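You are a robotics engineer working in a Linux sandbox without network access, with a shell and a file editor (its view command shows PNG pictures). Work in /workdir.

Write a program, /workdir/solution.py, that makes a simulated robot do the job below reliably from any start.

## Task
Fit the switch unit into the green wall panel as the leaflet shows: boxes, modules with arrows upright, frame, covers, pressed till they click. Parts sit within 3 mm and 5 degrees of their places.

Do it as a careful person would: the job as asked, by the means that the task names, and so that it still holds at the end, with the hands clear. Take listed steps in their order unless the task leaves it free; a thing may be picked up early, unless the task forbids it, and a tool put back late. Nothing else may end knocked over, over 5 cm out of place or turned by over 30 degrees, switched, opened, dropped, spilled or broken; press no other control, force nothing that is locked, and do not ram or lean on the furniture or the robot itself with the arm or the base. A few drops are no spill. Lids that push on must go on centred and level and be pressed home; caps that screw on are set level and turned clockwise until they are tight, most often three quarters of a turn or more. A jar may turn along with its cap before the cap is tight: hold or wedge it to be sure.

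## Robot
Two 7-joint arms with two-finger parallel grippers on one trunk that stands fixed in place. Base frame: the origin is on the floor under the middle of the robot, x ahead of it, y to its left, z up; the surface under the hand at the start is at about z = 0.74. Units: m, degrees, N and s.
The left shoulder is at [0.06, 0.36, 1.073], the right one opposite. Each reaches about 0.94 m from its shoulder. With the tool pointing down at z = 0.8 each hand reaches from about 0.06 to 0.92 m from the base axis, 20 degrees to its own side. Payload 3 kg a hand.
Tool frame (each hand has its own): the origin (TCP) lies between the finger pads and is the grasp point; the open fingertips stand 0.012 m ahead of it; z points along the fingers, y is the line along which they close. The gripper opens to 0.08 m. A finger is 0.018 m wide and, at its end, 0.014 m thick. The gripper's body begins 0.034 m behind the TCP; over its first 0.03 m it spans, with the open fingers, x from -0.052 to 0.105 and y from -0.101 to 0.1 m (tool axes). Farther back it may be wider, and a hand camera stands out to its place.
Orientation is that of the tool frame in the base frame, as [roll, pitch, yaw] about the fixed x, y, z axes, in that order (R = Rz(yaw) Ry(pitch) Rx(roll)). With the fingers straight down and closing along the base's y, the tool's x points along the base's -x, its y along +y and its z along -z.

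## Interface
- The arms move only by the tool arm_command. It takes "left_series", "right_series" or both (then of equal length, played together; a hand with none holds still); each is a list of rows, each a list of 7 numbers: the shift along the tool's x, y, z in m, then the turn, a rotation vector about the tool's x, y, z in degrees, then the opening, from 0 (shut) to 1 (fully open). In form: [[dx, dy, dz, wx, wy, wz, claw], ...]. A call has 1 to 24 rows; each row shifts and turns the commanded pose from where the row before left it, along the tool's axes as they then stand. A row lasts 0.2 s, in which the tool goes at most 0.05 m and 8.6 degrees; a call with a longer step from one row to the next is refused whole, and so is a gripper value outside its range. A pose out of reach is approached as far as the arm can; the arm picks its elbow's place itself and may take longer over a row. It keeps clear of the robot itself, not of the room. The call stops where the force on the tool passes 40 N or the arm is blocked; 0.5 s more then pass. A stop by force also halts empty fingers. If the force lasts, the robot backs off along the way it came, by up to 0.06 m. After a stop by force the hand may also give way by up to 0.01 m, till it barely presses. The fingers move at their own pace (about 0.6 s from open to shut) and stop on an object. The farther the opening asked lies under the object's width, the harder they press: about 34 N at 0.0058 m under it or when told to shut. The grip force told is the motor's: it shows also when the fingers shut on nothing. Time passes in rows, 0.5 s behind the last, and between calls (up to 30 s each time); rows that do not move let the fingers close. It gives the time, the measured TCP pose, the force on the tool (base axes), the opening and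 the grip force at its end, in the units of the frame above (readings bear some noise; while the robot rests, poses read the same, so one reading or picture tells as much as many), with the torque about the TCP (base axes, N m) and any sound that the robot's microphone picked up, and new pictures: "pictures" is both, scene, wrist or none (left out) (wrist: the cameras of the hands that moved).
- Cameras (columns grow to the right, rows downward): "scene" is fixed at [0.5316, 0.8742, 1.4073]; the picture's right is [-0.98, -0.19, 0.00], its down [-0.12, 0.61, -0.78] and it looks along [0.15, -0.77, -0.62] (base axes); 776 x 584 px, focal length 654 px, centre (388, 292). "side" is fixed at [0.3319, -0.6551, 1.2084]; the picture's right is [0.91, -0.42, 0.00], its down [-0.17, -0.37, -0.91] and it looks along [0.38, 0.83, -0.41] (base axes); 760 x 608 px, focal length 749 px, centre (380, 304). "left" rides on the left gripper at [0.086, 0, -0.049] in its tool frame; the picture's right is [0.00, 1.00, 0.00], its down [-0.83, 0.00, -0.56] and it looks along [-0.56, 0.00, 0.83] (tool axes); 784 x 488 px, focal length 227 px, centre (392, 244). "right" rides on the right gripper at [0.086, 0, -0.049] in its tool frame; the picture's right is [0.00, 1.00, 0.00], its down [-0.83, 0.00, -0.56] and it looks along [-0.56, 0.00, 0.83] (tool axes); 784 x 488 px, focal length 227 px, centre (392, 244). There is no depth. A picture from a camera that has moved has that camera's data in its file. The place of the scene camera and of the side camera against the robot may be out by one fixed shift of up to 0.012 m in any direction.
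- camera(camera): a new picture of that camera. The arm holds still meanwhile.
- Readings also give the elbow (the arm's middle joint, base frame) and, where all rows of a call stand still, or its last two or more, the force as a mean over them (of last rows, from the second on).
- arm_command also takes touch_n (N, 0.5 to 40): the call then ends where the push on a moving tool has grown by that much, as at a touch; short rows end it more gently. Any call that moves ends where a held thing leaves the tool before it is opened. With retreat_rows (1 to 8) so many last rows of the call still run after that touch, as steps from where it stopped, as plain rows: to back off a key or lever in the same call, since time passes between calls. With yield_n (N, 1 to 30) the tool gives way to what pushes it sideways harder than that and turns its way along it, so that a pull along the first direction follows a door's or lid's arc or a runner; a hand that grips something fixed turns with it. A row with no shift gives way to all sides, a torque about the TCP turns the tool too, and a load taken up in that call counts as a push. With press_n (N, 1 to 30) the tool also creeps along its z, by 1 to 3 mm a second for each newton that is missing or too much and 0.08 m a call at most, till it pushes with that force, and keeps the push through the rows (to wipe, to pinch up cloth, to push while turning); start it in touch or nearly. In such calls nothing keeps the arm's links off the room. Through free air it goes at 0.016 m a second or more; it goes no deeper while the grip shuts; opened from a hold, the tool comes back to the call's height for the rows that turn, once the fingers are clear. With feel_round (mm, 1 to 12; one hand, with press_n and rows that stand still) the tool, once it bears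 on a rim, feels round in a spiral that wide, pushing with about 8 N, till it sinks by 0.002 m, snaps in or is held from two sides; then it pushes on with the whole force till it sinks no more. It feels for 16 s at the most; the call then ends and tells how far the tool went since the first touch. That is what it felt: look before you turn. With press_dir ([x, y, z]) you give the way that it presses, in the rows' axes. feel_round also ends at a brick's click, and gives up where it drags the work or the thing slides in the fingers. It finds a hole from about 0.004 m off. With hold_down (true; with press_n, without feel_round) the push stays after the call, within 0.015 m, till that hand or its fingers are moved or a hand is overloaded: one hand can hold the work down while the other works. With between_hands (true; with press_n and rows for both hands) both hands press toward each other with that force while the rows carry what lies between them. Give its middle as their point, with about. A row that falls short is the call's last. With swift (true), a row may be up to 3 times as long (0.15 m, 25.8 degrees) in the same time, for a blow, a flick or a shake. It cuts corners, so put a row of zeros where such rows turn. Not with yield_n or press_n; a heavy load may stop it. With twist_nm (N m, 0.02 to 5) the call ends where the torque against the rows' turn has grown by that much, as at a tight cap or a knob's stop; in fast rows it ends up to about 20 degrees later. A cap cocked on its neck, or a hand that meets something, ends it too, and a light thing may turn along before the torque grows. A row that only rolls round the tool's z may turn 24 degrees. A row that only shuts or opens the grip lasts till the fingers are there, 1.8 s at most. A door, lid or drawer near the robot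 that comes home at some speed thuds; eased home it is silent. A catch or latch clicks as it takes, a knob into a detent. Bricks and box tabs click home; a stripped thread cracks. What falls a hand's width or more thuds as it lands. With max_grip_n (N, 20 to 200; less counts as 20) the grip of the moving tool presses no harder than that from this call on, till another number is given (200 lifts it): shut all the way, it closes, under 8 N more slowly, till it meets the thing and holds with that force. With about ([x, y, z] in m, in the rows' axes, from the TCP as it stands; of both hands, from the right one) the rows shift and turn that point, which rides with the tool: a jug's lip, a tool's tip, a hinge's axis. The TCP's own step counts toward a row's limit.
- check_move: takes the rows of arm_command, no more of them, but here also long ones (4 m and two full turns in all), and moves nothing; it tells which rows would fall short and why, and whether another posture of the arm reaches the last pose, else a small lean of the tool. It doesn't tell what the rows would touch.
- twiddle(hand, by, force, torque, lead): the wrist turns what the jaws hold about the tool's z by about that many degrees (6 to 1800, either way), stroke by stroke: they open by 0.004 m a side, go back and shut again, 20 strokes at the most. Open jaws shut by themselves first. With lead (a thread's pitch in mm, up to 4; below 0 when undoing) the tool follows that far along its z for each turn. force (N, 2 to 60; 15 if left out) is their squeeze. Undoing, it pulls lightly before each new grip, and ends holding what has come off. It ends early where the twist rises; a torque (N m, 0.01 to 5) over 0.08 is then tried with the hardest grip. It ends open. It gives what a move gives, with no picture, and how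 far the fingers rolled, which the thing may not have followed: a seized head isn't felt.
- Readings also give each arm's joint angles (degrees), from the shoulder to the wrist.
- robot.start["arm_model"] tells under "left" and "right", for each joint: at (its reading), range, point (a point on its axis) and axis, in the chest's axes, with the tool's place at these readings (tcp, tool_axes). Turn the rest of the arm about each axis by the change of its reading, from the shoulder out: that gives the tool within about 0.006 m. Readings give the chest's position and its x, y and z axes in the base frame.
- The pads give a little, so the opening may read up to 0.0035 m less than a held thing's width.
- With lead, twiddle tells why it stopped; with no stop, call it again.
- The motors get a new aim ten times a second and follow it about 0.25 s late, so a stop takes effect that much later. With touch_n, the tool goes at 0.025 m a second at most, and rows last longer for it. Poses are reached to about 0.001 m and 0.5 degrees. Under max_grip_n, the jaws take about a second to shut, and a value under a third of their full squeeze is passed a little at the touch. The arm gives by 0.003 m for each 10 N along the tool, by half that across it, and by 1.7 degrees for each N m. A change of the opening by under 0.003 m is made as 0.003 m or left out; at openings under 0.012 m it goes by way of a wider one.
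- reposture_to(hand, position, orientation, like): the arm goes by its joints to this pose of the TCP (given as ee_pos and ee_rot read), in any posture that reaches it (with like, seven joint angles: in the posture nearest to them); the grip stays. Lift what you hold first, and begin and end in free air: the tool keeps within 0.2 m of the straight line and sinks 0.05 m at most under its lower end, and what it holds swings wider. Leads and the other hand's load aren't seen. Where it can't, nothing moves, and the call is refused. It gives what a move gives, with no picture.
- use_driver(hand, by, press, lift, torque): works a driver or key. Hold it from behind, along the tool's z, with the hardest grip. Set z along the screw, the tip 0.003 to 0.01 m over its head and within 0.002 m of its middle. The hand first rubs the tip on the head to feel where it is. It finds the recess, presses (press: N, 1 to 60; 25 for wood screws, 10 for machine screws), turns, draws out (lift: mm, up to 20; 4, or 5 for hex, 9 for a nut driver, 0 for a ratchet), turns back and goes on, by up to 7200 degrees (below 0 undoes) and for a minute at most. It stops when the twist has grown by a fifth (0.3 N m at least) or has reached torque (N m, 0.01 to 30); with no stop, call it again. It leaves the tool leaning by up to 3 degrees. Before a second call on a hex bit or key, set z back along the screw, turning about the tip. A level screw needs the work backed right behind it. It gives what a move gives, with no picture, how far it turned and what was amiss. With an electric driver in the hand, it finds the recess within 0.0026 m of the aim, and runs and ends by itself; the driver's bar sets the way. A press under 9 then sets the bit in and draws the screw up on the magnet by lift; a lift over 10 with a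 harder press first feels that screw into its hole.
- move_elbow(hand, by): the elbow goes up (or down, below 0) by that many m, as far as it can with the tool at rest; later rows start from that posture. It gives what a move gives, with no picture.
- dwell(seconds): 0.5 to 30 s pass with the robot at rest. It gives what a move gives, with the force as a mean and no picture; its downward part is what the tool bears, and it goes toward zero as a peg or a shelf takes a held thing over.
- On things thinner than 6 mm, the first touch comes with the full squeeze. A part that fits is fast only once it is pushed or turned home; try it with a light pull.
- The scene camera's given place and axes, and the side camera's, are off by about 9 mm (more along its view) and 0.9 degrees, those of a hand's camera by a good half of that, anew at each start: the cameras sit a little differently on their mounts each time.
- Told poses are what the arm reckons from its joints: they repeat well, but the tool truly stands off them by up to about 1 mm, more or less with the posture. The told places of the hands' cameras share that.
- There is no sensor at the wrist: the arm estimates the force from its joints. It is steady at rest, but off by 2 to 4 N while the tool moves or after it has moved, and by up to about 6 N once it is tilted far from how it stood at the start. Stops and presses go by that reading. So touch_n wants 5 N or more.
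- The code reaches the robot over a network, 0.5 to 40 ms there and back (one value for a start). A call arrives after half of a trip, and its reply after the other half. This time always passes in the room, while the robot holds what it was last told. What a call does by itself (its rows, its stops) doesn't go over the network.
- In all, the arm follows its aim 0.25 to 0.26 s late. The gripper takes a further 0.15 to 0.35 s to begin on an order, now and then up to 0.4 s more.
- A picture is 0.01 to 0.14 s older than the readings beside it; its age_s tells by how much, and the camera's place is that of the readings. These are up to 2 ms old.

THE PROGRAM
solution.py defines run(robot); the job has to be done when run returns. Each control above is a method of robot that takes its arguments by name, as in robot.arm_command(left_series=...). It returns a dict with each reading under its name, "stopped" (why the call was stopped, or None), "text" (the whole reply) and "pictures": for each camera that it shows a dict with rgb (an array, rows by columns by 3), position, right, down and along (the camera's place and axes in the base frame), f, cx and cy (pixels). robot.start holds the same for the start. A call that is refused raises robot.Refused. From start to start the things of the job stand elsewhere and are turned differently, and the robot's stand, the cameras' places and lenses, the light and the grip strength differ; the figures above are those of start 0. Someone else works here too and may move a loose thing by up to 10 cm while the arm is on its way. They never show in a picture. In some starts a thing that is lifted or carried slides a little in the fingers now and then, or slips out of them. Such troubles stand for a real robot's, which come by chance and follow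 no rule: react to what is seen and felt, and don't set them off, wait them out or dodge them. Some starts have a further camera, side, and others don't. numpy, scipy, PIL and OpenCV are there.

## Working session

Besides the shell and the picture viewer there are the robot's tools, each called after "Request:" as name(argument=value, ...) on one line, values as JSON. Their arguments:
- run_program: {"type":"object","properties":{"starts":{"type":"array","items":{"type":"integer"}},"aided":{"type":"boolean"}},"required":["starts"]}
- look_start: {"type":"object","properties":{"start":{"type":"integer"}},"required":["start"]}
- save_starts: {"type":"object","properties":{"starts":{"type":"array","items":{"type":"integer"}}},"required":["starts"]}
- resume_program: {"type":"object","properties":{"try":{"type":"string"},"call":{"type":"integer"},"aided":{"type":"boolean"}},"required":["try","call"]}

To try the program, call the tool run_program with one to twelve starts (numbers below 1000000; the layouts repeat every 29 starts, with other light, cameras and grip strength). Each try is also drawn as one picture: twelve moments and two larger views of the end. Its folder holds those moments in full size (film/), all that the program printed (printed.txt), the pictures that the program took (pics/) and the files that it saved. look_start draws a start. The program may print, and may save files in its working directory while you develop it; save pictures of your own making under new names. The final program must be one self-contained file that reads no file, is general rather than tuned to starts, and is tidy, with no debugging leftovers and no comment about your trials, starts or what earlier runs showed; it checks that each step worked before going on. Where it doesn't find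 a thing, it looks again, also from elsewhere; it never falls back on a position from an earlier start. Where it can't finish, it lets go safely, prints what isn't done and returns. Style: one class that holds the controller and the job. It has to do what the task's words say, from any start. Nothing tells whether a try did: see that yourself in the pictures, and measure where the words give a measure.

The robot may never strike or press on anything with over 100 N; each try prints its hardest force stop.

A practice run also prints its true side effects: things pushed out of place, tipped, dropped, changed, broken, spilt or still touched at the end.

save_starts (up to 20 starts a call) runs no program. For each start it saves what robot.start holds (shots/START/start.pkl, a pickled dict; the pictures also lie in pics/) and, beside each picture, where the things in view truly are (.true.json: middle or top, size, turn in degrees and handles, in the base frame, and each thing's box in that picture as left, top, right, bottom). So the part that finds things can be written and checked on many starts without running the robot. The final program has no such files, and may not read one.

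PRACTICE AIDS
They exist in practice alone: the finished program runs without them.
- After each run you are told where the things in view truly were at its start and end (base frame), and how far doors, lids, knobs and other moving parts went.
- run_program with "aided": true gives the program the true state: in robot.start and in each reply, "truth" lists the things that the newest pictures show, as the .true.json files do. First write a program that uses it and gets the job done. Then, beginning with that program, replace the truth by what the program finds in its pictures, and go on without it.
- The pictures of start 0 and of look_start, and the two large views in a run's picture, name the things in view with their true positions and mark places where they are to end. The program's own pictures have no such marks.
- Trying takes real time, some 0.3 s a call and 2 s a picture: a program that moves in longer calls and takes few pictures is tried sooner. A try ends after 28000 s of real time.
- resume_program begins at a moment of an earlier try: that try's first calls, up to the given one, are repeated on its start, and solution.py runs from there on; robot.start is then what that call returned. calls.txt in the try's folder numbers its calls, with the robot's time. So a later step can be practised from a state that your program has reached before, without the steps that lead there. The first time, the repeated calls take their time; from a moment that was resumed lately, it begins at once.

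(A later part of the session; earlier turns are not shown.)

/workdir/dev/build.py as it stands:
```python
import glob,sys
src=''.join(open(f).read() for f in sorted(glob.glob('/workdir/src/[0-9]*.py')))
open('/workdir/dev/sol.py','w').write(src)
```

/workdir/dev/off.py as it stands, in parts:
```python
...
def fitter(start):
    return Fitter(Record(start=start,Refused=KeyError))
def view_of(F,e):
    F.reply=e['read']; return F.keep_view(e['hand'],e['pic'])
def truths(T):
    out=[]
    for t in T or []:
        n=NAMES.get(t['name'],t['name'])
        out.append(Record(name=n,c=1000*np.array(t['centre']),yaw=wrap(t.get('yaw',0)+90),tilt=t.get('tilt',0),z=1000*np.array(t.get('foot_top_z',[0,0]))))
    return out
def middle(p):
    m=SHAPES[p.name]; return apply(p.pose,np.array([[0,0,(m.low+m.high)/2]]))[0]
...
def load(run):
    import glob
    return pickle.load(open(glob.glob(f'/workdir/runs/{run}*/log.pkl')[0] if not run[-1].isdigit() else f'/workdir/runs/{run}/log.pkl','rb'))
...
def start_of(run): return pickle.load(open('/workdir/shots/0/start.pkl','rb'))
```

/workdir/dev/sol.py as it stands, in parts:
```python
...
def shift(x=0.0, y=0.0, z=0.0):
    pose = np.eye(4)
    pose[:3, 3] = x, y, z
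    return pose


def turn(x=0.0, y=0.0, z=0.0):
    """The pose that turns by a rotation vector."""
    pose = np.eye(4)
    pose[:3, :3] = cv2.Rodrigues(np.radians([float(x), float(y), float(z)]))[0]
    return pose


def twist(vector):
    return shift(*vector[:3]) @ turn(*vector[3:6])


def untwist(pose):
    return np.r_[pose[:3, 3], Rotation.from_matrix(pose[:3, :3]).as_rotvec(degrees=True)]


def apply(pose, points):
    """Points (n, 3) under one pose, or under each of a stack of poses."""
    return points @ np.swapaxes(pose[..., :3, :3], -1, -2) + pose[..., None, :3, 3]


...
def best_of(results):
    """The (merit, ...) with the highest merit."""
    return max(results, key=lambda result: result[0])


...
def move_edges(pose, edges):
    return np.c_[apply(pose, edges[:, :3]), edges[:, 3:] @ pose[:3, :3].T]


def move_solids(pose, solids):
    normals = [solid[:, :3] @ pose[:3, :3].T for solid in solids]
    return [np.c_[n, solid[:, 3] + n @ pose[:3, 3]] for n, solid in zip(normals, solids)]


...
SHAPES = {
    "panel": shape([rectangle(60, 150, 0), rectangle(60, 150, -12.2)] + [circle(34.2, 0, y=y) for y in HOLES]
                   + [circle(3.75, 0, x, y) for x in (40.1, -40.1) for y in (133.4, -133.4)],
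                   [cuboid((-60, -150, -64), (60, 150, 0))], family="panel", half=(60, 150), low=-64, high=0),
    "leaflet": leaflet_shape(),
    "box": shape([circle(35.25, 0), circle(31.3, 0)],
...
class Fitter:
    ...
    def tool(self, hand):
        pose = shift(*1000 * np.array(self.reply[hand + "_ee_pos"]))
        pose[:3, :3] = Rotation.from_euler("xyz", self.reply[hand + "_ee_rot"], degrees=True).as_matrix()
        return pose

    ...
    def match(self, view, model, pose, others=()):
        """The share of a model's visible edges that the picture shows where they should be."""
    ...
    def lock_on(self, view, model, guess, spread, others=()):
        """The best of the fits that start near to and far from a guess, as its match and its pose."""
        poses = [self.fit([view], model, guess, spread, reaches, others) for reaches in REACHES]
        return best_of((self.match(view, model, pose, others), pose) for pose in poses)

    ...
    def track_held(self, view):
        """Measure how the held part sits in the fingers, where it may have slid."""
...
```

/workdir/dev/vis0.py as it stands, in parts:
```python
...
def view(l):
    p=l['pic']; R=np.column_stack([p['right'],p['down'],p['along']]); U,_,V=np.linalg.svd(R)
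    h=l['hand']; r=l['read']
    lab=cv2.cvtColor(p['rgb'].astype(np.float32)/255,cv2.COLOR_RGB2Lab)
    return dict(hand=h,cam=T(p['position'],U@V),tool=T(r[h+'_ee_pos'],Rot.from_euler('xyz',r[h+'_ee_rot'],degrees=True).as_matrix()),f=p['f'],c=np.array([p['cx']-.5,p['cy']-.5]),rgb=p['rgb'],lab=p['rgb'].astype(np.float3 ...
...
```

View /workdir/view/a.png

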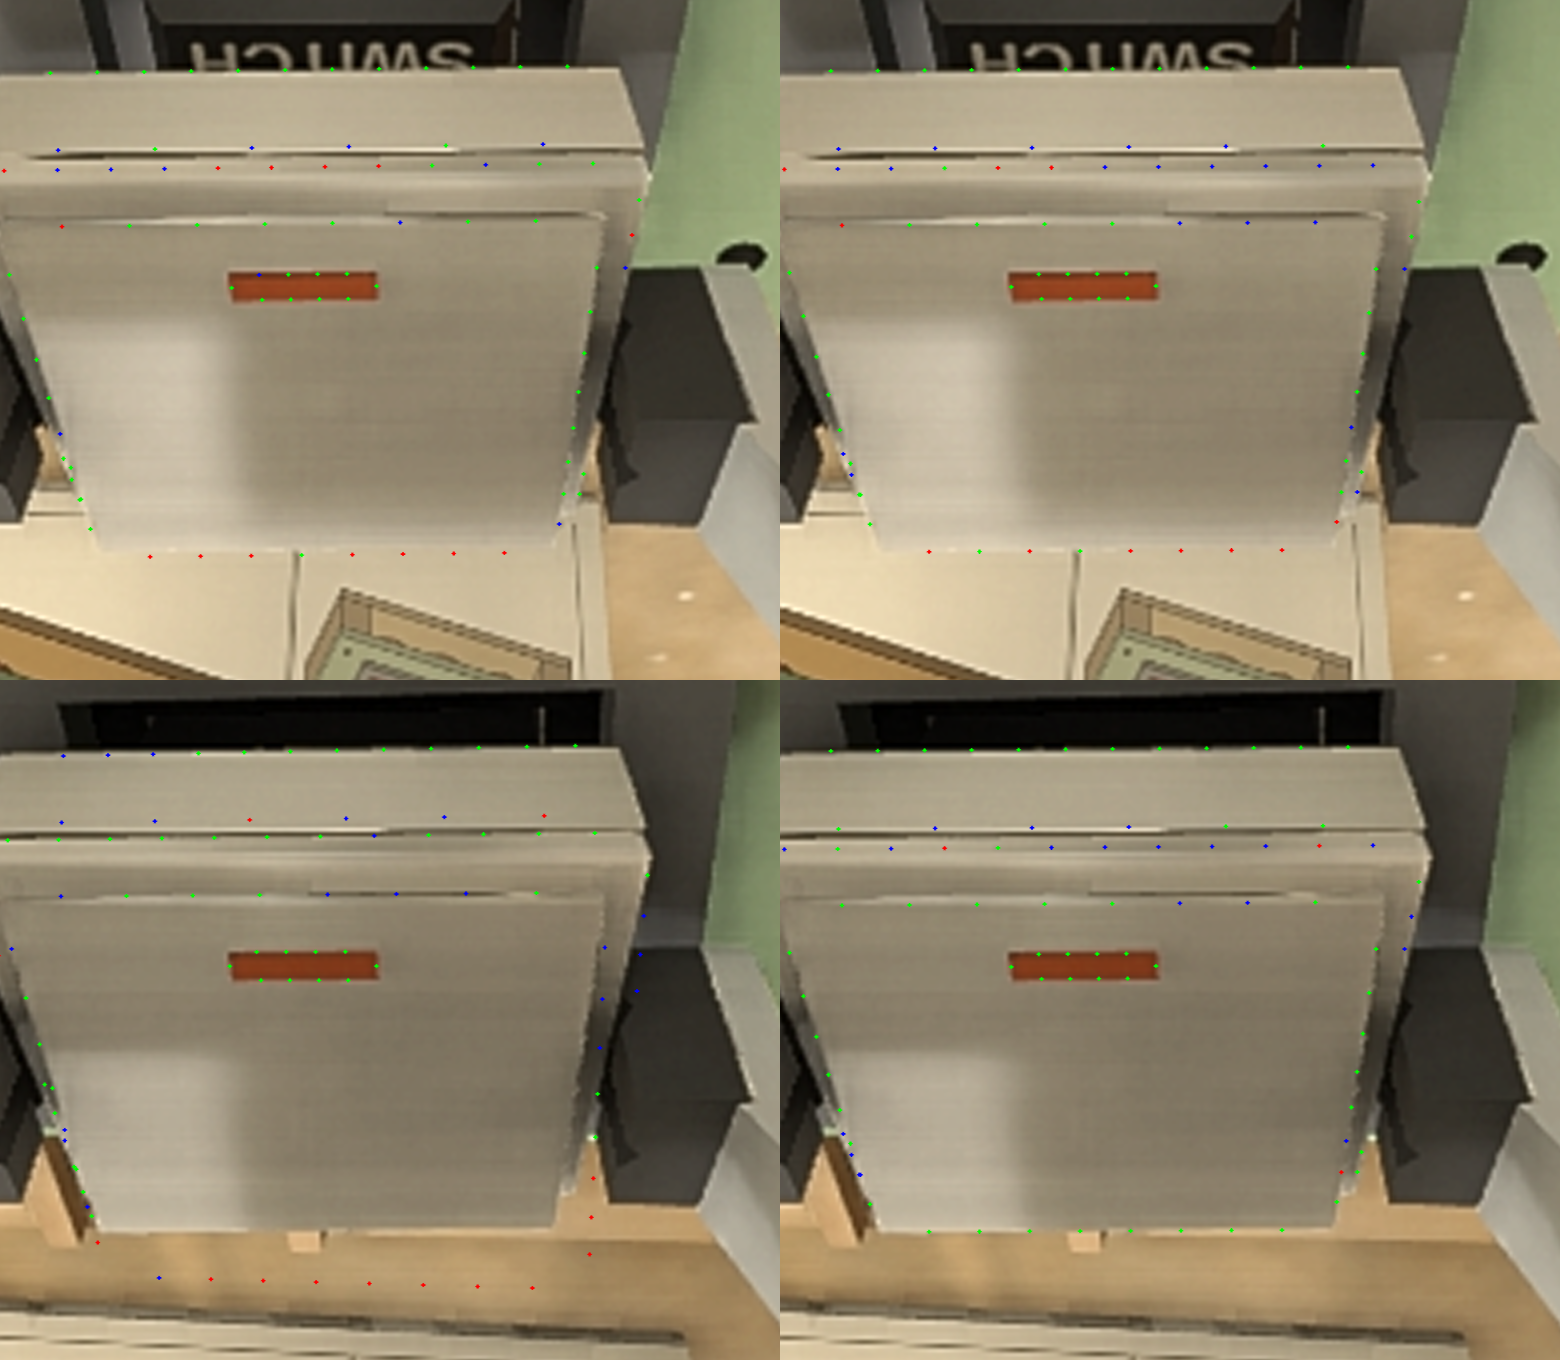

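```bash
cd /workdir && ls runs/*/log.pkl | awk -F/ '{print $2}' | tr '\n' ' ' | fold -w 200; du -sh runs; free -g | head -2
```

```text
003_start0 004_start1 005_start1 006_start1 007_start1 008_start1 009_start10 009_start12 009_start18 009_start2 009_start26 009_start3 009_start5 009_start6 009_start7 009_start9 010_start2 011_start
12 011_start2 011_start26 011_start7 012_start16 012_start18 012_start21 012_start27 012_start3 012_start6 015_start16 015_start17 015_start27 015_start28 015_start3 015_start6 018_start2035 018_start
2041 018_start2055 018_start2069 018_start2083 018_start2097 018_start2111 018_start2125 019_start2111 020_start2111 021_start2111 022_start2111 023_start2111 024_start2111 025_start2111 026_start2111
 027_start2111 028_start2111 029_start2111 030_start2097 038_start2097 038_start3001 038_start3002 038_start3003 038_start3004 038_start3005 041_start4007 041_start4020 041_start4022 042_start4007 042
_start4022 042_start5010 042_start5011 042_start5012 042_start5013 045_start4037 045_start4038 8.8G	runs
               total        used        free      shared  buff/cache   available
Mem:               3           0           3           0           0           3
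```

```bash
cd /workdir/dev && mkdir -p held && cat > t27.py <<'E'
import pickle,glob,os,sys
import numpy as np
from off import *
for f in sorted(glob.glob('/workdir/runs/*/log.pkl')):
    run=f.split('/')[-2]
    if int(run[:3])<9 or 19<=int(run[:3])<=30: continue
    L=pickle.load(open(f,'rb')); seqs=[]; cur=None
    for e in L:
        st=pickle.loads(e['state']); h=st['held']
        if h is None or e['tag']!='insert' : cur=None; continue
        if cur is None or cur['name']!=h.name: cur=dict(name=h.name,grasp=h.grasp.copy(),items=[]); seqs.append(cur)
        cur['items'].append(dict(call=e['call'],hand=e['hand'],pic=e['pic'],read=e['read'],truth=e['truth'],mount=st['mount'],grasp=h.grasp.copy()))
    pickle.dump(seqs,open(f'held/{run}.pkl','wb')); print(run,len(seqs),sum(len(s['items']) for s in seqs),end='; ')
E
python3 t27.py; du -sh held; python3 -c "
import pickle
s=pickle.load(open('/workdir/dev/held/045_start4038.pkl','rb'))
print([t for t in s[-2]['items'][0]['truth'] if 'rocker' in t['name']])"
```

```text
009_start10 0 0; 009_start12 0 0; 009_start18 0 0; 009_start2 0 0; 009_start26 0 0; 009_start3 0 0; 009_start5 0 0; 009_start6 0 0; 009_start7 0 0; 009_start9 0 0; 010_start2 12 46; 011_start12 10 27; 011_start2 11 36; 011_start26 10 28; 011_start7 12 44; 012_start16 7 18; 012_start18 12 31; 012_start21 10 30; 012_start27 11 37; 012_start3 10 30; 012_start6 5 11; 015_start16 10 26; 015_start17 10 32; 015_start27 11 43; 015_start28 10 29; 015_start3 10 29; 015_start6 10 32; 018_start2035 10 26; 018_start2041 10 26; 018_start2055 10 33; 018_start2069 10 27; 018_start2083 10 32; 018_start2097 7 16; 018_start2111 11 31; 018_start2125 10 26; 038_start2097 10 30; 038_start3001 10 26; 038_start3002 10 32; 038_start3003 10 26; 038_start3004 10 26; 038_start3005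 10 31; 041_start4007 12 30; 041_start4020 10 27; 041_start4022 10 27; 042_start4007 10 27; 042_start4022 10 28; 042_start5010 10 28; 042_start5011 10 26; 042_start5012 10 30; 042_start5013 10 28; 045_start4037 10 29; 045_start4038 10 41; 1.4G	held
[{'name': 'rocker cover', 'centre': [0.651, 0.12, 0.858], 'size': [0.055, 0.055, 0.018], 'yaw': -90.0, 'tilt': 1, 'foot_top_z': [0.849, 0.867]}]
```

```bash
cd /workdir/dev && cat > t28.py <<'E'
import pickle,glob,os,sys
from off import *
def varB(F,view,model,g0,last,spread,bonus=0.03):
    held=Record(edges=move_edges(inv(g0),model.edges),solids=move_solids(inv(g0),model.solids))
    best=(0.0,None)
    starts=[(0,0,0)]+[tuple(last+np.array(d)) for d in sorted(product((0,5,-5),(0,5,10,-5),(0,10,-10)),key=norm)]
    for i,(x,z,p) in enumerate(starts):
        m,pose=F.lock_on(view,held,view.tool@shift(x,0,z)@turn(y=p),spread)
        best=best_of([best,(m+bonus*(i==0),pose)])
        if i and best[0]>0.68: break
    return best
V={'B1':(3,.3,3,.3,1,.3),'B2':(3,.08,3,.12,1,.12),'B3':(1,.08,1,.12,.5,.12)}
F=fitter(start_of(0)); out=[]
files=sorted(glob.glob('held/*.pkl'))[int(sys.argv[1])::2]
for f in files:
    for s in pickle.load(open(f,'rb')):
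        model=SHAPES[s['name']]; g0=s['grasp']; last={k:np.zeros(3) for k in V}
        F.held=Record(name=s['name'],model=model,grasp=g0); F.holding=lambda:True
        for e in s['items']:
            F.mount=e['mount']; v=view_of(F,e); r=dict(run=f[5:-4],name=s['name'],call=e['call'],op=v.opening)
            T=[t for t in truths(e['truth']) if t.name==s['name']]
            try: F.track_held(v); r['A']=(F.match(v,model,F.held.pose),untwist(inv(v.tool)@F.held.pose@g0))
            except Trouble: r['A']=(0,np.zeros(6))
            for k,sp in V.items():
                m,pose=varB(F,v,model,g0,last[k],sp)
                if pose is None: r[k]=(0,np.zeros(6)); continue
                d=untwist(inv(v.tool)@pose); last[k]=d[[0,2,4]]; r[k]=(F.match(v,model,pose@inv(g0)),d)
            nom=middle(Record(name=s['name'],pose=v.tool@inv(g0)))
            r['true']=min((v.tool[:3,:3].T@(t.c-nom) for t in T),key=norm) if T else np.full(3,np.nan)
            r['mid']=apply(inv(g0),np.array([[0,0,(model.low+model.high)/2]]))[0]
            out.append(r)
pickle.dump(out,open(f'held_eval{sys.argv[1]}.pkl','wb'))
E
export OMP_NUM_THREADS=1 OPENBLAS_NUM_THREADS=1; time (python3 t28.py 0 & (sleep 2; python3 t28.py 1); wait)
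cat > t29.py <<'E'
import pickle,numpy as np
from sol import *
np.set_printoptions(precision=2,suppress=True,linewidth=200)
R=sum((pickle.load(open(f'held_eval{i}.pkl','rb')) for i in (0,1)),[])
keys=[k for k in R[0] if k[0] in 'ABCD']
for n in sorted({r['name'] for r in R}):
    rs=[r for r in R if r['name']==n and norm(r['true'])<2.5]
    print(n,len(rs),'true',np.mean([r['true'] for r in rs],0),np.std([r['true'] for r in rs],0))
    for k in keys:
        D=np.array([r[k][1] for r in rs]); err=np.array([apply(twist(r[k][1]),r['mid'][None])[0]-r['mid']-r['true'] for r in rs])
        print('  ',k,'m%.2f'%np.mean([r[k][0] for r in rs]),'mean',D.mean(0),'sd',D.std(0),'max',abs(D).max(0),'err',err.std(0))
print('slid')
for r in R:
    if norm(r['true'])>=2.5: print(r['run'],r['name'][:6],r['call'],'op%.0f'%r['op'],r['true'].round(1),*[f"{k} {r[k][0]:.2f} {r[k][1][[0,2,4]].round(1)}" for k in keys])
E
python3 t29.py | cut -c1-220 | head -120
```

```text
box 248 true [ 0.06  0.04 -0.19] [0.67 0.43 0.8 ]
   A m0.92 mean [ 0.27  0.04 -0.39 -0.04  0.27  0.  ] sd [0.45 0.15 0.5  0.28 0.27 0.  ] max [1.31 0.45 1.82 0.79 1.21 0.  ] err [0.49 0.42 0.62]
   B1 m0.92 mean [ 0.26  0.04 -0.38 -0.03  0.26  0.  ] sd [0.45 0.14 0.5  0.21 0.26 0.  ] max [1.31 0.41 1.81 0.62 1.14 0.  ] err [0.48 0.42 0.62]
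   B2 m0.89 mean [ 0.26  0.01 -0.38 -0.    0.25 -0.  ] sd [0.45 0.04 0.5  0.06 0.26 0.  ] max [1.31 0.11 1.84 0.14 1.06 0.  ] err [0.48 0.42 0.63]
   B3 m0.89 mean [ 0.19  0.01 -0.36 -0.    0.2  -0.  ] sd [0.43 0.04 0.49 0.06 0.23 0.  ] max [1.27 0.11 1.75 0.14 0.98 0.  ] err [0.48 0.42 0.63]
dimmer module 107 true [0.88 0.04 0.06] [0.67 0.42 0.64]
   A m0.87 mean [-0.29  0.03  0.48  0.02  0.55 -0.01] sd [0.65 0.19 0.56 0.23 0.49 0.32] max [1.44 0.75 2.97 0.66 1.74 0.78] err [0.56 0.47 0.55]
   B1 m0.86 mean [-0.29  0.03  0.48 -0.    0.49 -0.  ] sd [0.62 0.12 0.55 0.11 0.44 0.11] max [1.31 0.33 2.97 0.38 1.45 0.24] err [0.56 0.45 0.55]
   B2 m0.84 mean [-0.33  0.01  0.5  -0.    0.46  0.  ] sd [0.66 0.03 0.56 0.03 0.45 0.03] max [1.56 0.08 3.01 0.11 1.43 0.08] err [0.6  0.43 0.56]
   B3 m0.84 mean [-0.32  0.01  0.48 -0.01  0.31  0.  ] sd [0.57 0.03 0.54 0.03 0.27 0.03] max [1.2  0.08 2.96 0.13 1.09 0.1 ] err [0.52 0.43 0.54]
frame 81 true [-0.08  0.03  0.2 ] [0.7  0.47 0.7 ]
   A m0.88 mean [-0.06  0.01 -0.11 -0.02 -0.01 -0.  ] sd [0.48 0.19 0.43 0.23 0.2  0.19] max [1.32 0.6  1.16 0.7  0.87 0.39] err [0.52 0.55 0.53]
   B1 m0.88 mean [-0.06  0.01 -0.1  -0.02 -0.01 -0.  ] sd [0.48 0.17 0.43 0.23 0.2  0.18] max [1.32 0.5  1.16 0.66 0.88 0.37] err [0.52 0.54 0.53]
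   B2 m0.87 mean [-0.08  0.   -0.09 -0.02 -0.01 -0.  ] sd [0.48 0.06 0.43 0.2  0.2  0.15] max [1.34 0.14 1.18 0.48 0.89 0.31] err [0.52 0.49 0.53]
   B3 m0.87 mean [-0.08  0.   -0.09 -0.02 -0.01 -0.  ] sd [0.47 0.06 0.43 0.2  0.2  0.15] max [1.32 0.14 1.17 0.48 0.85 0.3 ] err [0.52 0.49 0.53]
knob cover 131 true [-0.07 -0.1   0.14] [0.78 0.47 0.72]
   A m0.83 mean [ 0.1  -0.    0.15 -0.28  1.1  -0.02] sd [0.64 0.19 0.55 0.71 0.88 0.33] max [1.36 0.5  1.47 1.96 3.2  0.82] err [0.45 0.46 0.52]
   B1 m0.81 mean [ 0.03  0.04  0.18 -0.05  0.95  0.04] sd [0.64 0.14 0.55 0.13 0.79 0.11] max [1.37 0.37 1.48 0.35 2.85 0.31] err [0.44 0.47 0.54]
   B2 m0.79 mean [-0.02  0.01  0.2  -0.01  0.88  0.01] sd [0.64 0.02 0.57 0.03 0.79 0.02] max [1.36 0.05 1.55 0.08 3.08 0.05] err [0.46 0.46 0.55]
   B3 m0.77 mean [-0.12  0.01  0.24 -0.01  0.61  0.01] sd [0.63 0.02 0.56 0.02 0.66 0.02] max [1.52 0.04 1.64 0.08 2.8  0.05] err [0.46 0.46 0.55]
rocker cover 183 true [ 0.26 -0.1  -0.09] [0.61 0.47 0.68]
   A m0.72 mean [-0.08  0.09 -0.01 -0.06 -0.94 -0.13] sd [0.81 0.24 0.96 0.86 1.92 0.75] max [3.9  0.92 3.36 3.11 7.53 3.24] err [0.71 0.64 0.8 ]
   B1 m0.72 mean [-0.22  0.04  0.21  0.03 -0.21 -0.01] sd [0.57 0.14 0.42 0.07 0.91 0.07] max [1.81 0.34 1.29 0.26 4.58 0.3 ] err [0.61 0.54 0.58]
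   B2 m0.70 mean [-0.21  0.    0.21  0.01 -0.17 -0.  ] sd [0.55 0.02 0.44 0.02 0.8  0.01] max [1.81 0.06 1.29 0.05 4.14 0.04] err [0.59 0.48 0.58]
   B3 m0.69 mean [-0.18  0.    0.21  0.01 -0.01 -0.  ] sd [0.49 0.02 0.4  0.02 0.45 0.01] max [1.66 0.06 1.02 0.05 1.66 0.04] err [0.55 0.48 0.56]
socket cover 123 true [-0.13  0.    0.53] [0.66 0.53 0.67]
   A m0.77 mean [ 0.82  0.14 -0.35  0.35  0.79 -0.22] sd [3.03 0.5  1.13 1.34 3.12 0.64] max [20.31  3.37  5.83  5.58 17.2   3.15] err [3.4  0.65 1.5 ]
   B1 m0.76 mean [ 0.69  0.03 -0.64  0.    0.81 -0.01] sd [2.78 0.13 1.89 0.09 3.31 0.06] max [19.91  0.39 11.27  0.25 22.53  0.21] err [3.16 0.56 2.27]
   B2 m0.75 mean [ 0.16  0.01 -0.08 -0.    0.51 -0.  ] sd [1.04 0.05 2.12 0.02 2.06 0.01] max [ 6.86  0.16 15.54  0.06 12.85  0.06] err [0.87 0.54 2.06]
   B3 m0.75 mean [ 0.46  0.01 -0.24 -0.    0.45 -0.  ] sd [1.37 0.05 2.02 0.02 2.76 0.01] max [11.38  0.16 10.92  0.06 23.6   0.06] err [1.65 0.54 1.94]
socket module 114 true [ 0.78 -0.18  0.05] [0.67 0.48 0.52]
   A m0.87 mean [-0.42  0.01  0.44  0.06  0.53 -0.  ] sd [0.48 0.18 0.36 0.22 0.34 0.34] max [1.65 0.43 1.03 0.54 1.15 1.23] err [0.47 0.49 0.66]
   B1 m0.87 mean [-0.42  0.    0.43  0.02  0.49 -0.01] sd [0.46 0.14 0.35 0.11 0.32 0.11] max [1.47 0.34 1.04 0.28 0.99 0.34] err [0.47 0.49 0.64]
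   B2 m0.85 mean [-0.42 -0.    0.43  0.    0.47 -0.  ] sd [0.47 0.04 0.36 0.04 0.31 0.03] max [1.55 0.09 1.04 0.09 1.03 0.07] err [0.47 0.48 0.64]
   B3 m0.84 mean [-0.43 -0.    0.41  0.    0.34 -0.  ] sd [0.44 0.04 0.34 0.04 0.22 0.03] max [1.38 0.1  1.01 0.09 0.75 0.08] err [0.48 0.48 0.62]
switch module 122 true [ 0.75 -0.04  0.06] [0.64 0.47 0.45]
   A m0.84 mean [-0.38  0.03  0.41  0.07  0.45  0.03] sd [0.49 0.21 0.36 0.27 0.51 0.28] max [1.87 0.5  1.14 0.79 1.4  0.71] err [0.49 0.51 0.55]
   B1 m0.83 mean [-0.38  0.03  0.39  0.01  0.39 -0.01] sd [0.5  0.18 0.36 0.11 0.48 0.1 ] max [1.9  0.45 1.14 0.31 1.32 0.29] err [0.48 0.52 0.54]
   B2 m0.81 mean [-0.4   0.    0.41  0.    0.34 -0.  ] sd [0.52 0.05 0.37 0.04 0.48 0.03] max [1.91 0.09 1.17 0.11 1.31 0.08] err [0.47 0.47 0.56]
   B3 m0.80 mean [-0.38  0.    0.36  0.    0.2  -0.  ] sd [0.5  0.05 0.36 0.04 0.32 0.03] max [1.87 0.1  1.08 0.12 1.21 0.08] err [0.47 0.47 0.54]
slid
010_start2 box 47 op66 [-0.4 -0.   4.5] A 0.89 [0.  3.7 0.1] B1 0.89 [0.  3.7 0.1] B2 0.89 [-0.   3.7  0.1] B3 0.89 [0.1 3.6 0.2]
010_start2 box 48 op66 [-0.4  0.7  4.4] A 0.91 [-0.   3.7  0.1] B1 0.91 [-0.   3.7  0.1] B2 0.91 [-0.   3.7  0.1] B3 0.91 [0.1 3.6 0.2]
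010_start2 dimmer 88 op41 [ 0.8 -0.3  3.5] A 0.89 [-0.4  4.7 -0.3] B1 0.88 [-0.4  4.6 -0.3] B2 0.69 [ 0.7  3.5 -1.2] B3 0.81 [ 0.1  4.3 -0.3]
010_start2 dimmer 89 op41 [ 0.4 -0.5  3.3] A 0.89 [-0.3  4.6 -0.2] B1 0.87 [-0.2  4.5 -0.1] B2 0.83 [ 0.1  4.3 -0.3] B3 0.83 [ 0.1  4.3 -0.3]
010_start2 dimmer 90 op41 [ 0.6 -0.9  3.3] A 0.89 [-0.3  4.6 -0.2] B1 0.88 [-0.2  4.5 -0.2] B2 0.84 [ 0.1  4.4 -0.3] B3 0.84 [ 0.1  4.4 -0.3]
010_start2 dimmer 91 op41 [ 0.3 -0.5  3.6] A 0.89 [-0.3  4.6 -0.2] B1 0.89 [-0.3  4.6 -0.2] B2 0.84 [ 0.   4.4 -0.3] B3 0.84 [ 0.1  4.3 -0.3]
010_start2 dimmer 92 op41 [-0.  -0.9  3.1] A 0.89 [-0.3  4.6 -0.2] B1 0.89 [-0.3  4.6 -0.2] B2 0.83 [-0.   4.4 -0.3] B3 0.83 [ 0.   4.4 -0.3]
010_start2 dimmer 94 op41 [ 0.4 -0.7  3.1] A 0.89 [-0.4  4.6 -0.3] B1 0.89 [-0.3  4.5 -0.3] B2 0.83 [ 0.1  4.4 -0.4] B3 0.84 [ 0.1  4.4 -0.3]
010_start2 dimmer 95 op41 [ 0.5 -0.7  3.3] A 0.90 [-0.4  4.6 -0.5] B1 0.88 [-0.3  4.6 -0.4] B2 0.83 [ 0.   4.4 -0.4] B3 0.83 [ 0.   4.4 -0.4]
010_start2 frame 153 op0 [ 0.9  2.7 28.1] A 0.00 [0. 0. 0.] B1 0.35 [-1.  12.7 -2. ] B2 0.34 [-0.9 12.7 -1.9] B3 0.31 [ 1.1 10.5 -0.3]
011_start2 dimmer 89 op41 [ 0.8 -0.7  4.5] A 0.89 [-0.1  5.6 -0.3] B1 0.89 [-0.1  5.6 -0.3] B2 0.89 [-0.1  5.6 -0.2] B3 0.89 [-0.1  5.6 -0.2]
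011_start2 dimmer 90 op41 [ 0.7 -0.7  5.2] A 0.88 [-0.1  5.6 -0.2] B1 0.88 [-0.1  5.6 -0.2] B2 0.88 [-0.1  5.6 -0.2] B3 0.88 [-0.1  5.6 -0.2]
011_start2 dimmer 93 op41 [ 0.5 -0.7  4.4] A 0.89 [-0.1  5.6 -0.4] B1 0.89 [-0.1  5.6 -0.4] B2 0.89 [-0.1  5.6 -0.4] B3 0.89 [-0.1  5.6 -0.4]
011_start7 dimmer 89 op41 [ 2.4 -0.7  0.7] A 0.85 [0.7 0.4 0.5] B1 0.86 [0.7 0.4 0.5] B2 0.86 [0.7 0.4 0.5] B3 0.86 [0.6 0.4 0.3]
012_start18 frame 165 op0 [-0.1  0.6 29. ] A 0.00 [0. 0. 0.] B1 0.29 [-9.2 15.   0.4] B2 0.26 [ 8.7  4.8 10.8] B3 0.25 [ 7.8  5.6 10.4]
012_start18 rocker 214 op0 [12.3 15.9 86.9] A 0.00 [0. 0. 0.] B1 0.24 [-2.3 -6.3  9.9] B2 0.23 [-2.2 -6.3 10. ] B3 0.18 [-5.1  0.8 10. ]
012_start27 socket 171 op54 [ 0.3 -0.2  3.2] A 0.64 [2.1 1.4 1.7] B1 0.60 [10.1 -5.3  0.1] B2 0.59 [ 9.9 -5.1 -0. ] B3 0.58 [ 5.5 -3.2  0.5]
012_start27 socket 172 op54 [ 0.1 -0.8  3.1] A 0.71 [2.6 1.4 1.9] B1 0.55 [ 4.9 -9.5  1.3] B2 0.51 [ 5.7 -9.9  1. ] B3 0.50 [10.  -3.   1.2]
012_start27 socket 173 op54 [-0.3 -0.4  2.9] A 0.71 [2.8 1.3 2. ] B1 0.57 [ 3.9 -9.   1.3] B2 0.54 [ 5.5 -9.6  1.3] B3 0.52 [15.5 -8.  11.1]
012_start27 socket 176 op54 [ 0.4 -0.6  3. ] A 0.68 [1.1 1.2 1.3] B1 0.49 [ 1.1 -9.7 11.6] B2 0.49 [ 1.3 -9.8 11.6] B3 0.44 [ 20.9 -13.5   0.5]
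012_start27 socket 177 op54 [ 0.1 -0.2  2.8] A 0.66 [-0.9 -5.1  9.1] B1 0.50 [  6.9 -10.4   1.2] B2 0.50 [ 4.1 -9.1  1. ] B3 0.50 [ 16.  -14.5   0.6]
012_start27 socket 178 op54 [ 0.3 -0.8  3.3] A 0.73 [ 5.7  3.9 15.9] B1 0.55 [ 7.3 -4.7 -0.1] B2 0.53 [ 7.4 -4.7 -0.1] B3 0.55 [16.5 -9.8 10.3]
012_start27 socket 179 op54 [ 0.5 -1.   3. ] A 0.73 [ 5.3  4.  15.7] B1 0.50 [ 8.   5.3 10.5] B2 0.52 [ 8.1  5.2 10.5] B3 0.54 [16.3  0.9 21.1]
012_start27 socket 180 op54 [-0.4 -0.5  2.9] A 0.74 [ 5.1  3.9 15.8] B1 0.51 [15.5 -0.3 14.4] B2 0.51 [16.5 -0.9 14.2] B3 0.54 [16.9  0.4 11.4]
012_start27 socket 182 op54 [-0.1 -0.5  3.2] A 0.73 [ 4.3  2.7 15. ] B1 0.56 [18.2 -3.2 15.1] B2 0.57 [18.2 -3.3 15. ] B3 0.53 [22.3 -4.9 11.1]
012_start27 socket 183 op54 [ 0.5 -0.9  3.2] A 0.76 [ 4.1  2.8 14.9] B1 0.60 [23.2 -8.2 15.4] B2 0.60 [23.3 -8.3 15.3] B3 0.56 [22.5 -5.2 21.3]
012_start27 socket 184 op54 [-0.3  0.2  3.5] A 0.72 [ 4.1  2.8 14.9] B1 0.57 [18.5  0.9 24.2] B2 0.58 [18.8  0.4 23.9] B3 0.53 [19.3 -3.5 20.9]
012_start27 socket 187 op54 [ 0.1 -0.3  3.6] A 0.72 [ 4.4  0.3 16.6] B1 0.51 [19.1 -0.1 33.1] B2 0.51 [24.4 -5.5 22.6] B3 0.53 [23.5 -3.  30.3]
012_start27 socket 188 op54 [ 0.4 -0.3  3.3] A 0.73 [ 3.5  1.  16.9] B1 0.55 [19.9 -3.2 22.5] B2 0.56 [20.9 -3.9 21.5] B3 0.46 [18.  -2.7 20.4]
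012_start6 switch 109 op0 [-1.6 -2.4 46.7] A 0.00 [0. 0. 0.] B1 0.27 [-5.1 -5.8 10.1] B2 0.21 [ 2.3 -1.2  0.2] B3 0.25 [-5.5 -5.6 10.1]
015_start6 switch 118 op41 [ 0.1 -0.   2.5] A 0.88 [-0.6  2.4  0.2] B1 0.88 [-0.6  2.4  0.2] B2 0.88 [-0.6  2.4  0.2] B3 0.87 [-0.5  2.3  0.2]
015_start6 switch 119 op41 [0.7 0.7 3. ] A 0.88 [-0.7  2.4  0.2] B1 0.88 [-0.6  2.4  0.2] B2 0.88 [-0.6  2.4  0.2] B3 0.88 [-0.5  2.3  0.2]
015_start6 switch 125 op41 [0.4 0.5 2.8] A 0.85 [-0.8  2.5 -0.1] B1 0.85 [-0.8  2.5 -0.1] B2 0.84 [-0.8  2.5 -0.1] B3 0.84 [-0.6  2.3 -0. ]
015_start6 socket 146 op41 [2.4 0.1 2. ] A 0.88 [0.8 2.4 1.3] B1 0.88 [0.8 2.4 1.3] B2 0.88 [0.8 2.4 1.3] B3 0.84 [0.7 2.3 1. ]
015_start6 socket 147 op41 [2.1 0.5 2.4] A 0.88 [0.9 2.4 1.5] B1 0.88 [0.9 2.4 1.5] B2 0.88 [0.9 2.4 1.5] B3 0.85 [0.7 2.3 1. ]
015_start6 socket 153 op41 [1.9 0.4 1.8] A 0.87 [0.8 2.4 1.4] B1 0.87 [0.8 2.4 1.3] B2 0.87 [0.8 2.4 1.3] B3 0.84 [0.7 2.4 1. ]
015_start6 socket 211 op54 [-2.2  0.3  3.6] A 0.85 [-1.1  3.2 -1. ] B1 0.84 [-1.1  3.2 -1. ] B2 0.83 [-1.1  3.2 -1. ] B3 0.81 [-0.9  3.  -0.4]
015_start6 socket 212 op54 [-2.1 -0.   3.5] A 0.84 [-1.1  3.2 -1.3] B1 0.84 [-1.   3.2 -1.2] B2 0.84 [-1.   3.2 -1.2] B3 0.81 [-0.8  2.9 -0.5]
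015_start6 socket 216 op54 [-1.9  0.6  3.9] A 0.86 [-1.1  3.3 -1.4] B1 0.86 [-1.   3.2 -1.1] B2 0.86 [-1.   3.2 -1.1] B3 0.83 [-0.8  2.9 -0.5]
015_start6 knob c 267 op54 [ 1.9 -0.8  1.8] A 0.83 [0.  0.2 1.4] B1 0.81 [0.  0.2 1.4] B2 0.73 [-0.1  0.3  1.2] B3 0.70 [-0.4  0.4  0.5]
015_start6 knob c 268 op54 [ 2.3 -0.9  1.9] A 0.84 [0.1 0.2 1.8] B1 0.81 [0.  0.2 1.5] B2 0.74 [-0.2  0.3  1.2] B3 0.69 [-0.4  0.4  0.5]
015_start6 knob c 274 op54 [ 2.1 -0.6  1.3] A 0.85 [ 0.4 -0.   1.9] B1 0.81 [0.1 0.1 1.5] B2 0.77 [-0.1  0.2  1.2] B3 0.71 [-0.3  0.3  0.6]
015_start6 knob c 280 op54 [ 2.4 -1.3  1.5] A 0.84 [0.3 0.1 1.8] B1 0.82 [-0.   0.2  1.2] B2 0.73 [-0.1  0.2  1.1] B3 0.72 [-0.2  0.3  0.9]
015_start6 knob c 281 op54 [ 2.6 -1.1  1.2] A 0.83 [0.3 0.1 1.8] B1 0.81 [0.1 0.1 1.4] B2 0.75 [0.  0.1 1.2] B3 0.75 [-0.   0.2  1.1]
015_start6 knob c 285 op54 [ 2.5 -0.5  1.3] A 0.85 [0.4 0.  1.8] B1 0.81 [0.1 0.1 1.4] B2 0.77 [0.1 0.1 1.4] B3 0.77 [-0.   0.1  1.3]
015_start6 knob c 288 op54 [ 2.3 -1.3  0.8] A 0.85 [0.3 0.  1.6] B1 0.81 [0.1 0.1 1.1] B2 0.75 [0.1 0.1 0.9] B3 0.75 [0.2 0.1 1.3]
015_start6 knob c 289 op54 [ 2.4 -1.3  1. ] A 0.84 [0.2 0.1 1.7] B1 0.82 [0.2 0.1 1.2] B2 0.78 [0.  0.2 1. ] B3 0.78 [0.2 0.1 1.3]
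015_start6 knob c 295 op54 [ 2.8 -0.6  1.8] A 0.84 [ 0.5 -0.1  1.8] B1 0.81 [0.2 0.  1.3] B2 0.77 [0.  0.1 1.1] B3 0.79 [0.2 0.  1.4]
018_start2041 dimmer 97 op41 [0.7 1.  2.8] A 0.87 [0.  3.4 0.5] B1 0.87 [0.  3.4 0.5] B2 0.85 [0.1 3.4 0.5] B3 0.84 [0.2 3.3 0.3]
018_start2041 dimmer 98 op41 [0.7 0.2 2.9] A 0.85 [0.1 3.4 0.6] B1 0.85 [0.1 3.3 0.6] B2 0.79 [0.6 3.  0.8] B3 0.79 [0.3 3.2 0.3]
018_start2041 dimmer 104 op41 [ 0.9 -0.   3.2] A 0.87 [0.  3.4 0.3] B1 0.86 [0.1 3.3 0.2] B2 0.85 [0.1 3.3 0.2] B3 0.85 [0.2 3.2 0.2]
018_start2097 frame 175 op0 [114.9  -2.9  98. ] A 0.00 [0. 0. 0.] B1 0.37 [-2.5 11.6 16.6] B2 0.33 [-2.2 11.2 16.7] B3 0.32 [ 5.3 11.4 10.7]
038_start3001 socket 141 op41 [0.2 0.2 5.2] A 0.89 [-0.3  6.4 -0.1] B1 0.88 [-0.3  6.4 -0.1] B2 0.88 [-0.3  6.4 -0.1] B3 0.88 [-0.2  6.3 -0.1]
038_start3001 socket 142 op41 [0.1 0.3 5.6] A 0.88 [-0.3  6.3 -0.1] B1 0.88 [-0.3  6.3 -0.1] B2 0.87 [-0.3  6.3 -0.1] B3 0.87 [-0.2  6.3 -0. ]
038_start3001 socket 145 op41 [0.8 0.5 5.1] A 0.91 [-0.4  6.4 -0.3] B1 0.90 [-0.4  6.4 -0.3] B2 0.89 [-0.3  6.3 -0.3] B3 0.89 [-0.3  6.3 -0.2]
038_start3003 dimmer 100 op41 [0.9 0.7 2.6] A 0.91 [ 0.4  3.  -0.5] B1 0.91 [ 0.5  3.  -0.5] B2 0.90 [ 0.4  3.  -0.5] B3 0.90 [ 0.5  2.9 -0.4]
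038_start3003 switch 126 op41 [3.  0.7 1.2] A 0.85 [0.5 0.7 0.3] B1 0.85 [0.5 0.7 0.2] B2 0.84 [0.4 0.7 0.2] B3 0.84 [0.4 0.7 0.1]
038_start3003 switch 127 op41 [2.4 0.6 1.4] A 0.82 [0.5 0.8 0.5] B1 0.82 [0.5 0.8 0.5] B2 0.81 [0.4 0.8 0.4] B3 0.80 [0.4 0.8 0.2]
038_start3003 switch 133 op41 [2.5 0.7 1. ] A 0.82 [0.4 0.9 0.6] B1 0.82 [0.4 0.8 0.5] B2 0.81 [0.4 0.8 0.5] B3 0.81 [0.4 0.8 0.2]
038_start3003 rocker 231 op54 [ 2.3 -0.7 -2.1] A 0.72 [ 0.5 -0.2 -0.2] B1 0.71 [ 0.5 -0.2 -0.2] B2 0.70 [ 0.4 -0.2 -0.2] B3 0.70 [ 0.4 -0.2 -0.2]
038_start3003 rocker 232 op54 [ 2.  -1.  -1.4] A 0.71 [ 0.7 -0.4 -0.1] B1 0.71 [ 0.6 -0.3 -0.1] B2 0.71 [ 0.6 -0.3 -0.1] B3 0.71 [ 0.6 -0.3 -0.1]
038_start3005 dimmer 100 op41 [ 2.2  0.  -1.4] A 0.82 [-1.   1.   0.8] B1 0.81 [-1.   1.   0.8] B2 0.80 [-0.9  0.9  0.8] B3 0.80 [-0.7  0.8  0.8]
038_start3005 dimmer 106 op41 [ 2.3  0.9 -1.9] A 0.80 [-0.9  0.9  0.9] B1 0.80 [-1.   1.   0.8] B2 0.80 [-0.9  1.   0.8] B3 0.79 [-0.8  0.8  0.8]
038_start3005 switch 124 op41 [2.9 0.1 0.1] A 0.87 [0.4 0.9 0.4] B1 0.86 [0.3 0.9 0.4] B2 0.86 [0.3 0.9 0.4] B3 0.85 [0.3 0.9 0.3]
038_start3005 switch 129 op41 [2.8 0.2 0.6] A 0.84 [0.2 1.1 0.3] B1 0.84 [0.2 1.  0.2] B2 0.83 [0.2 1.  0.3] B3 0.84 [0.2 1.  0.2]
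042_start4007 box 27 op66 [0.6 0.1 4.8] A 0.93 [0.9 4.3 0.1] B1 0.93 [0.9 4.3 0.1] B2 0.92 [0.9 4.3 0.1] B3 0.92 [0.8 4.4 0. ]
042_start4007 box 28 op66 [0.3 0.8 4.7] A 0.93 [0.8 4.3 0.1] B1 0.93 [0.8 4.3 0.1] B2 0.93 [0.8 4.4 0. ] B3 0.93 [0.8 4.4 0. ]
042_start4007 socket 136 op41 [1.5 1.7 3.8] A 0.77 [0.1 3.8 0.6] B1 0.48 [-0.5  4.4  0.2] B2 0.43 [-0.7  4.9  0.5] B3 0.43 [-0.5  4.4 -0.1]
042_start4007 socket 137 op41 [1.1 1.9 4. ] A 0.87 [0.3 3.7 0.6] B1 0.47 [-0.6  4.4 -0.2] B2 0.40 [-0.4  4.7  0.8] B3 0.40 [-0.3  4.2 -0.2]
042_start4007 socket 138 op41 [1.2 1.5 3. ] A 0.87 [0.2 3.8 0.6] B1 0.44 [-0.   4.3  0.5] B2 0.42 [0.8 3.2 0.9] B3 0.37 [ 1.5  1.8 -0.2]
042_start4007 socket 141 op41 [1.4 1.3 4. ] A 0.87 [0.1 3.9 0.4] B1 0.44 [-0.2  4.1 -0.1] B2 0.38 [ 0.2  3.7 -0.1] B3 0.39 [0.9 2.9 0.1]
042_start4007 socket 175 op54 [ 0.2 -0.   3.9] A 0.67 [ 0.2  3.4 -0.5] B1 0.66 [ 0.5  3.2 -0.2] B2 0.65 [0.7 2.9 0.1] B3 0.65 [0.8 2.8 0.1]
042_start4007 socket 176 op54 [-0.1 -0.2  3.5] A 0.68 [ 0.3  3.3 -0.5] B1 0.67 [ 0.4  3.2 -0.3] B2 0.67 [ 0.4  3.2 -0.3] B3 0.66 [ 0.7  3.  -0. ]
042_start4007 socket 182 op54 [ 0.5 -0.7  4.2] A 0.71 [ 0.6  3.1 -0.2] B1 0.71 [ 0.6  3.1 -0.2] B2 0.71 [ 0.6  3.1 -0.2] B3 0.71 [ 0.7  3.  -0.1]
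042_start5012 dimmer 147 op42 [1.3 0.4 2.5] A 0.84 [ 0.5  2.5 -0.1] B1 0.85 [ 0.4  2.6 -0.1] B2 0.84 [ 0.4  2.6 -0.1] B3 0.84 [ 0.5  2.5 -0. ]
042_start5012 dimmer 148 op42 [1.6 0.  2.4] A 0.84 [ 0.5  2.4 -0. ] B1 0.84 [ 0.5  2.4 -0.1] B2 0.84 [ 0.5  2.5 -0.1] B3 0.83 [ 0.6  2.4 -0.1]
011_start12 box 48 op67 [-2.9  0.9  3.8] A 0.90 [-3.   3.1 -1.2] B1 0.78 [-2.8  3.  -1.1] B2 0.62 [-1.8  1.9 -1.6] B3 0.58 [-0.4  1.3 -0.7]
011_start12 box 49 op67 [-2.7  0.3  3.3] A 0.90 [-3.1  3.2 -1.3] B1 0.78 [-3.   3.1 -1.2] B2 0.58 [-1.1  1.7 -0.9] B3 0.55 [-0.   1.3 -0.3]
011_start12 box 50 op67 [-2.7  0.1  3.6] A 0.91 [-3.1  3.2 -1.3] B1 0.78 [-3.1  3.1 -1.2] B2 0.58 [-0.9  1.7 -0.8] B3 0.58 [-3.2  3.1 -1.4]
real	4m32.349s
user	8m10.802s
sys	0m2.386s
```

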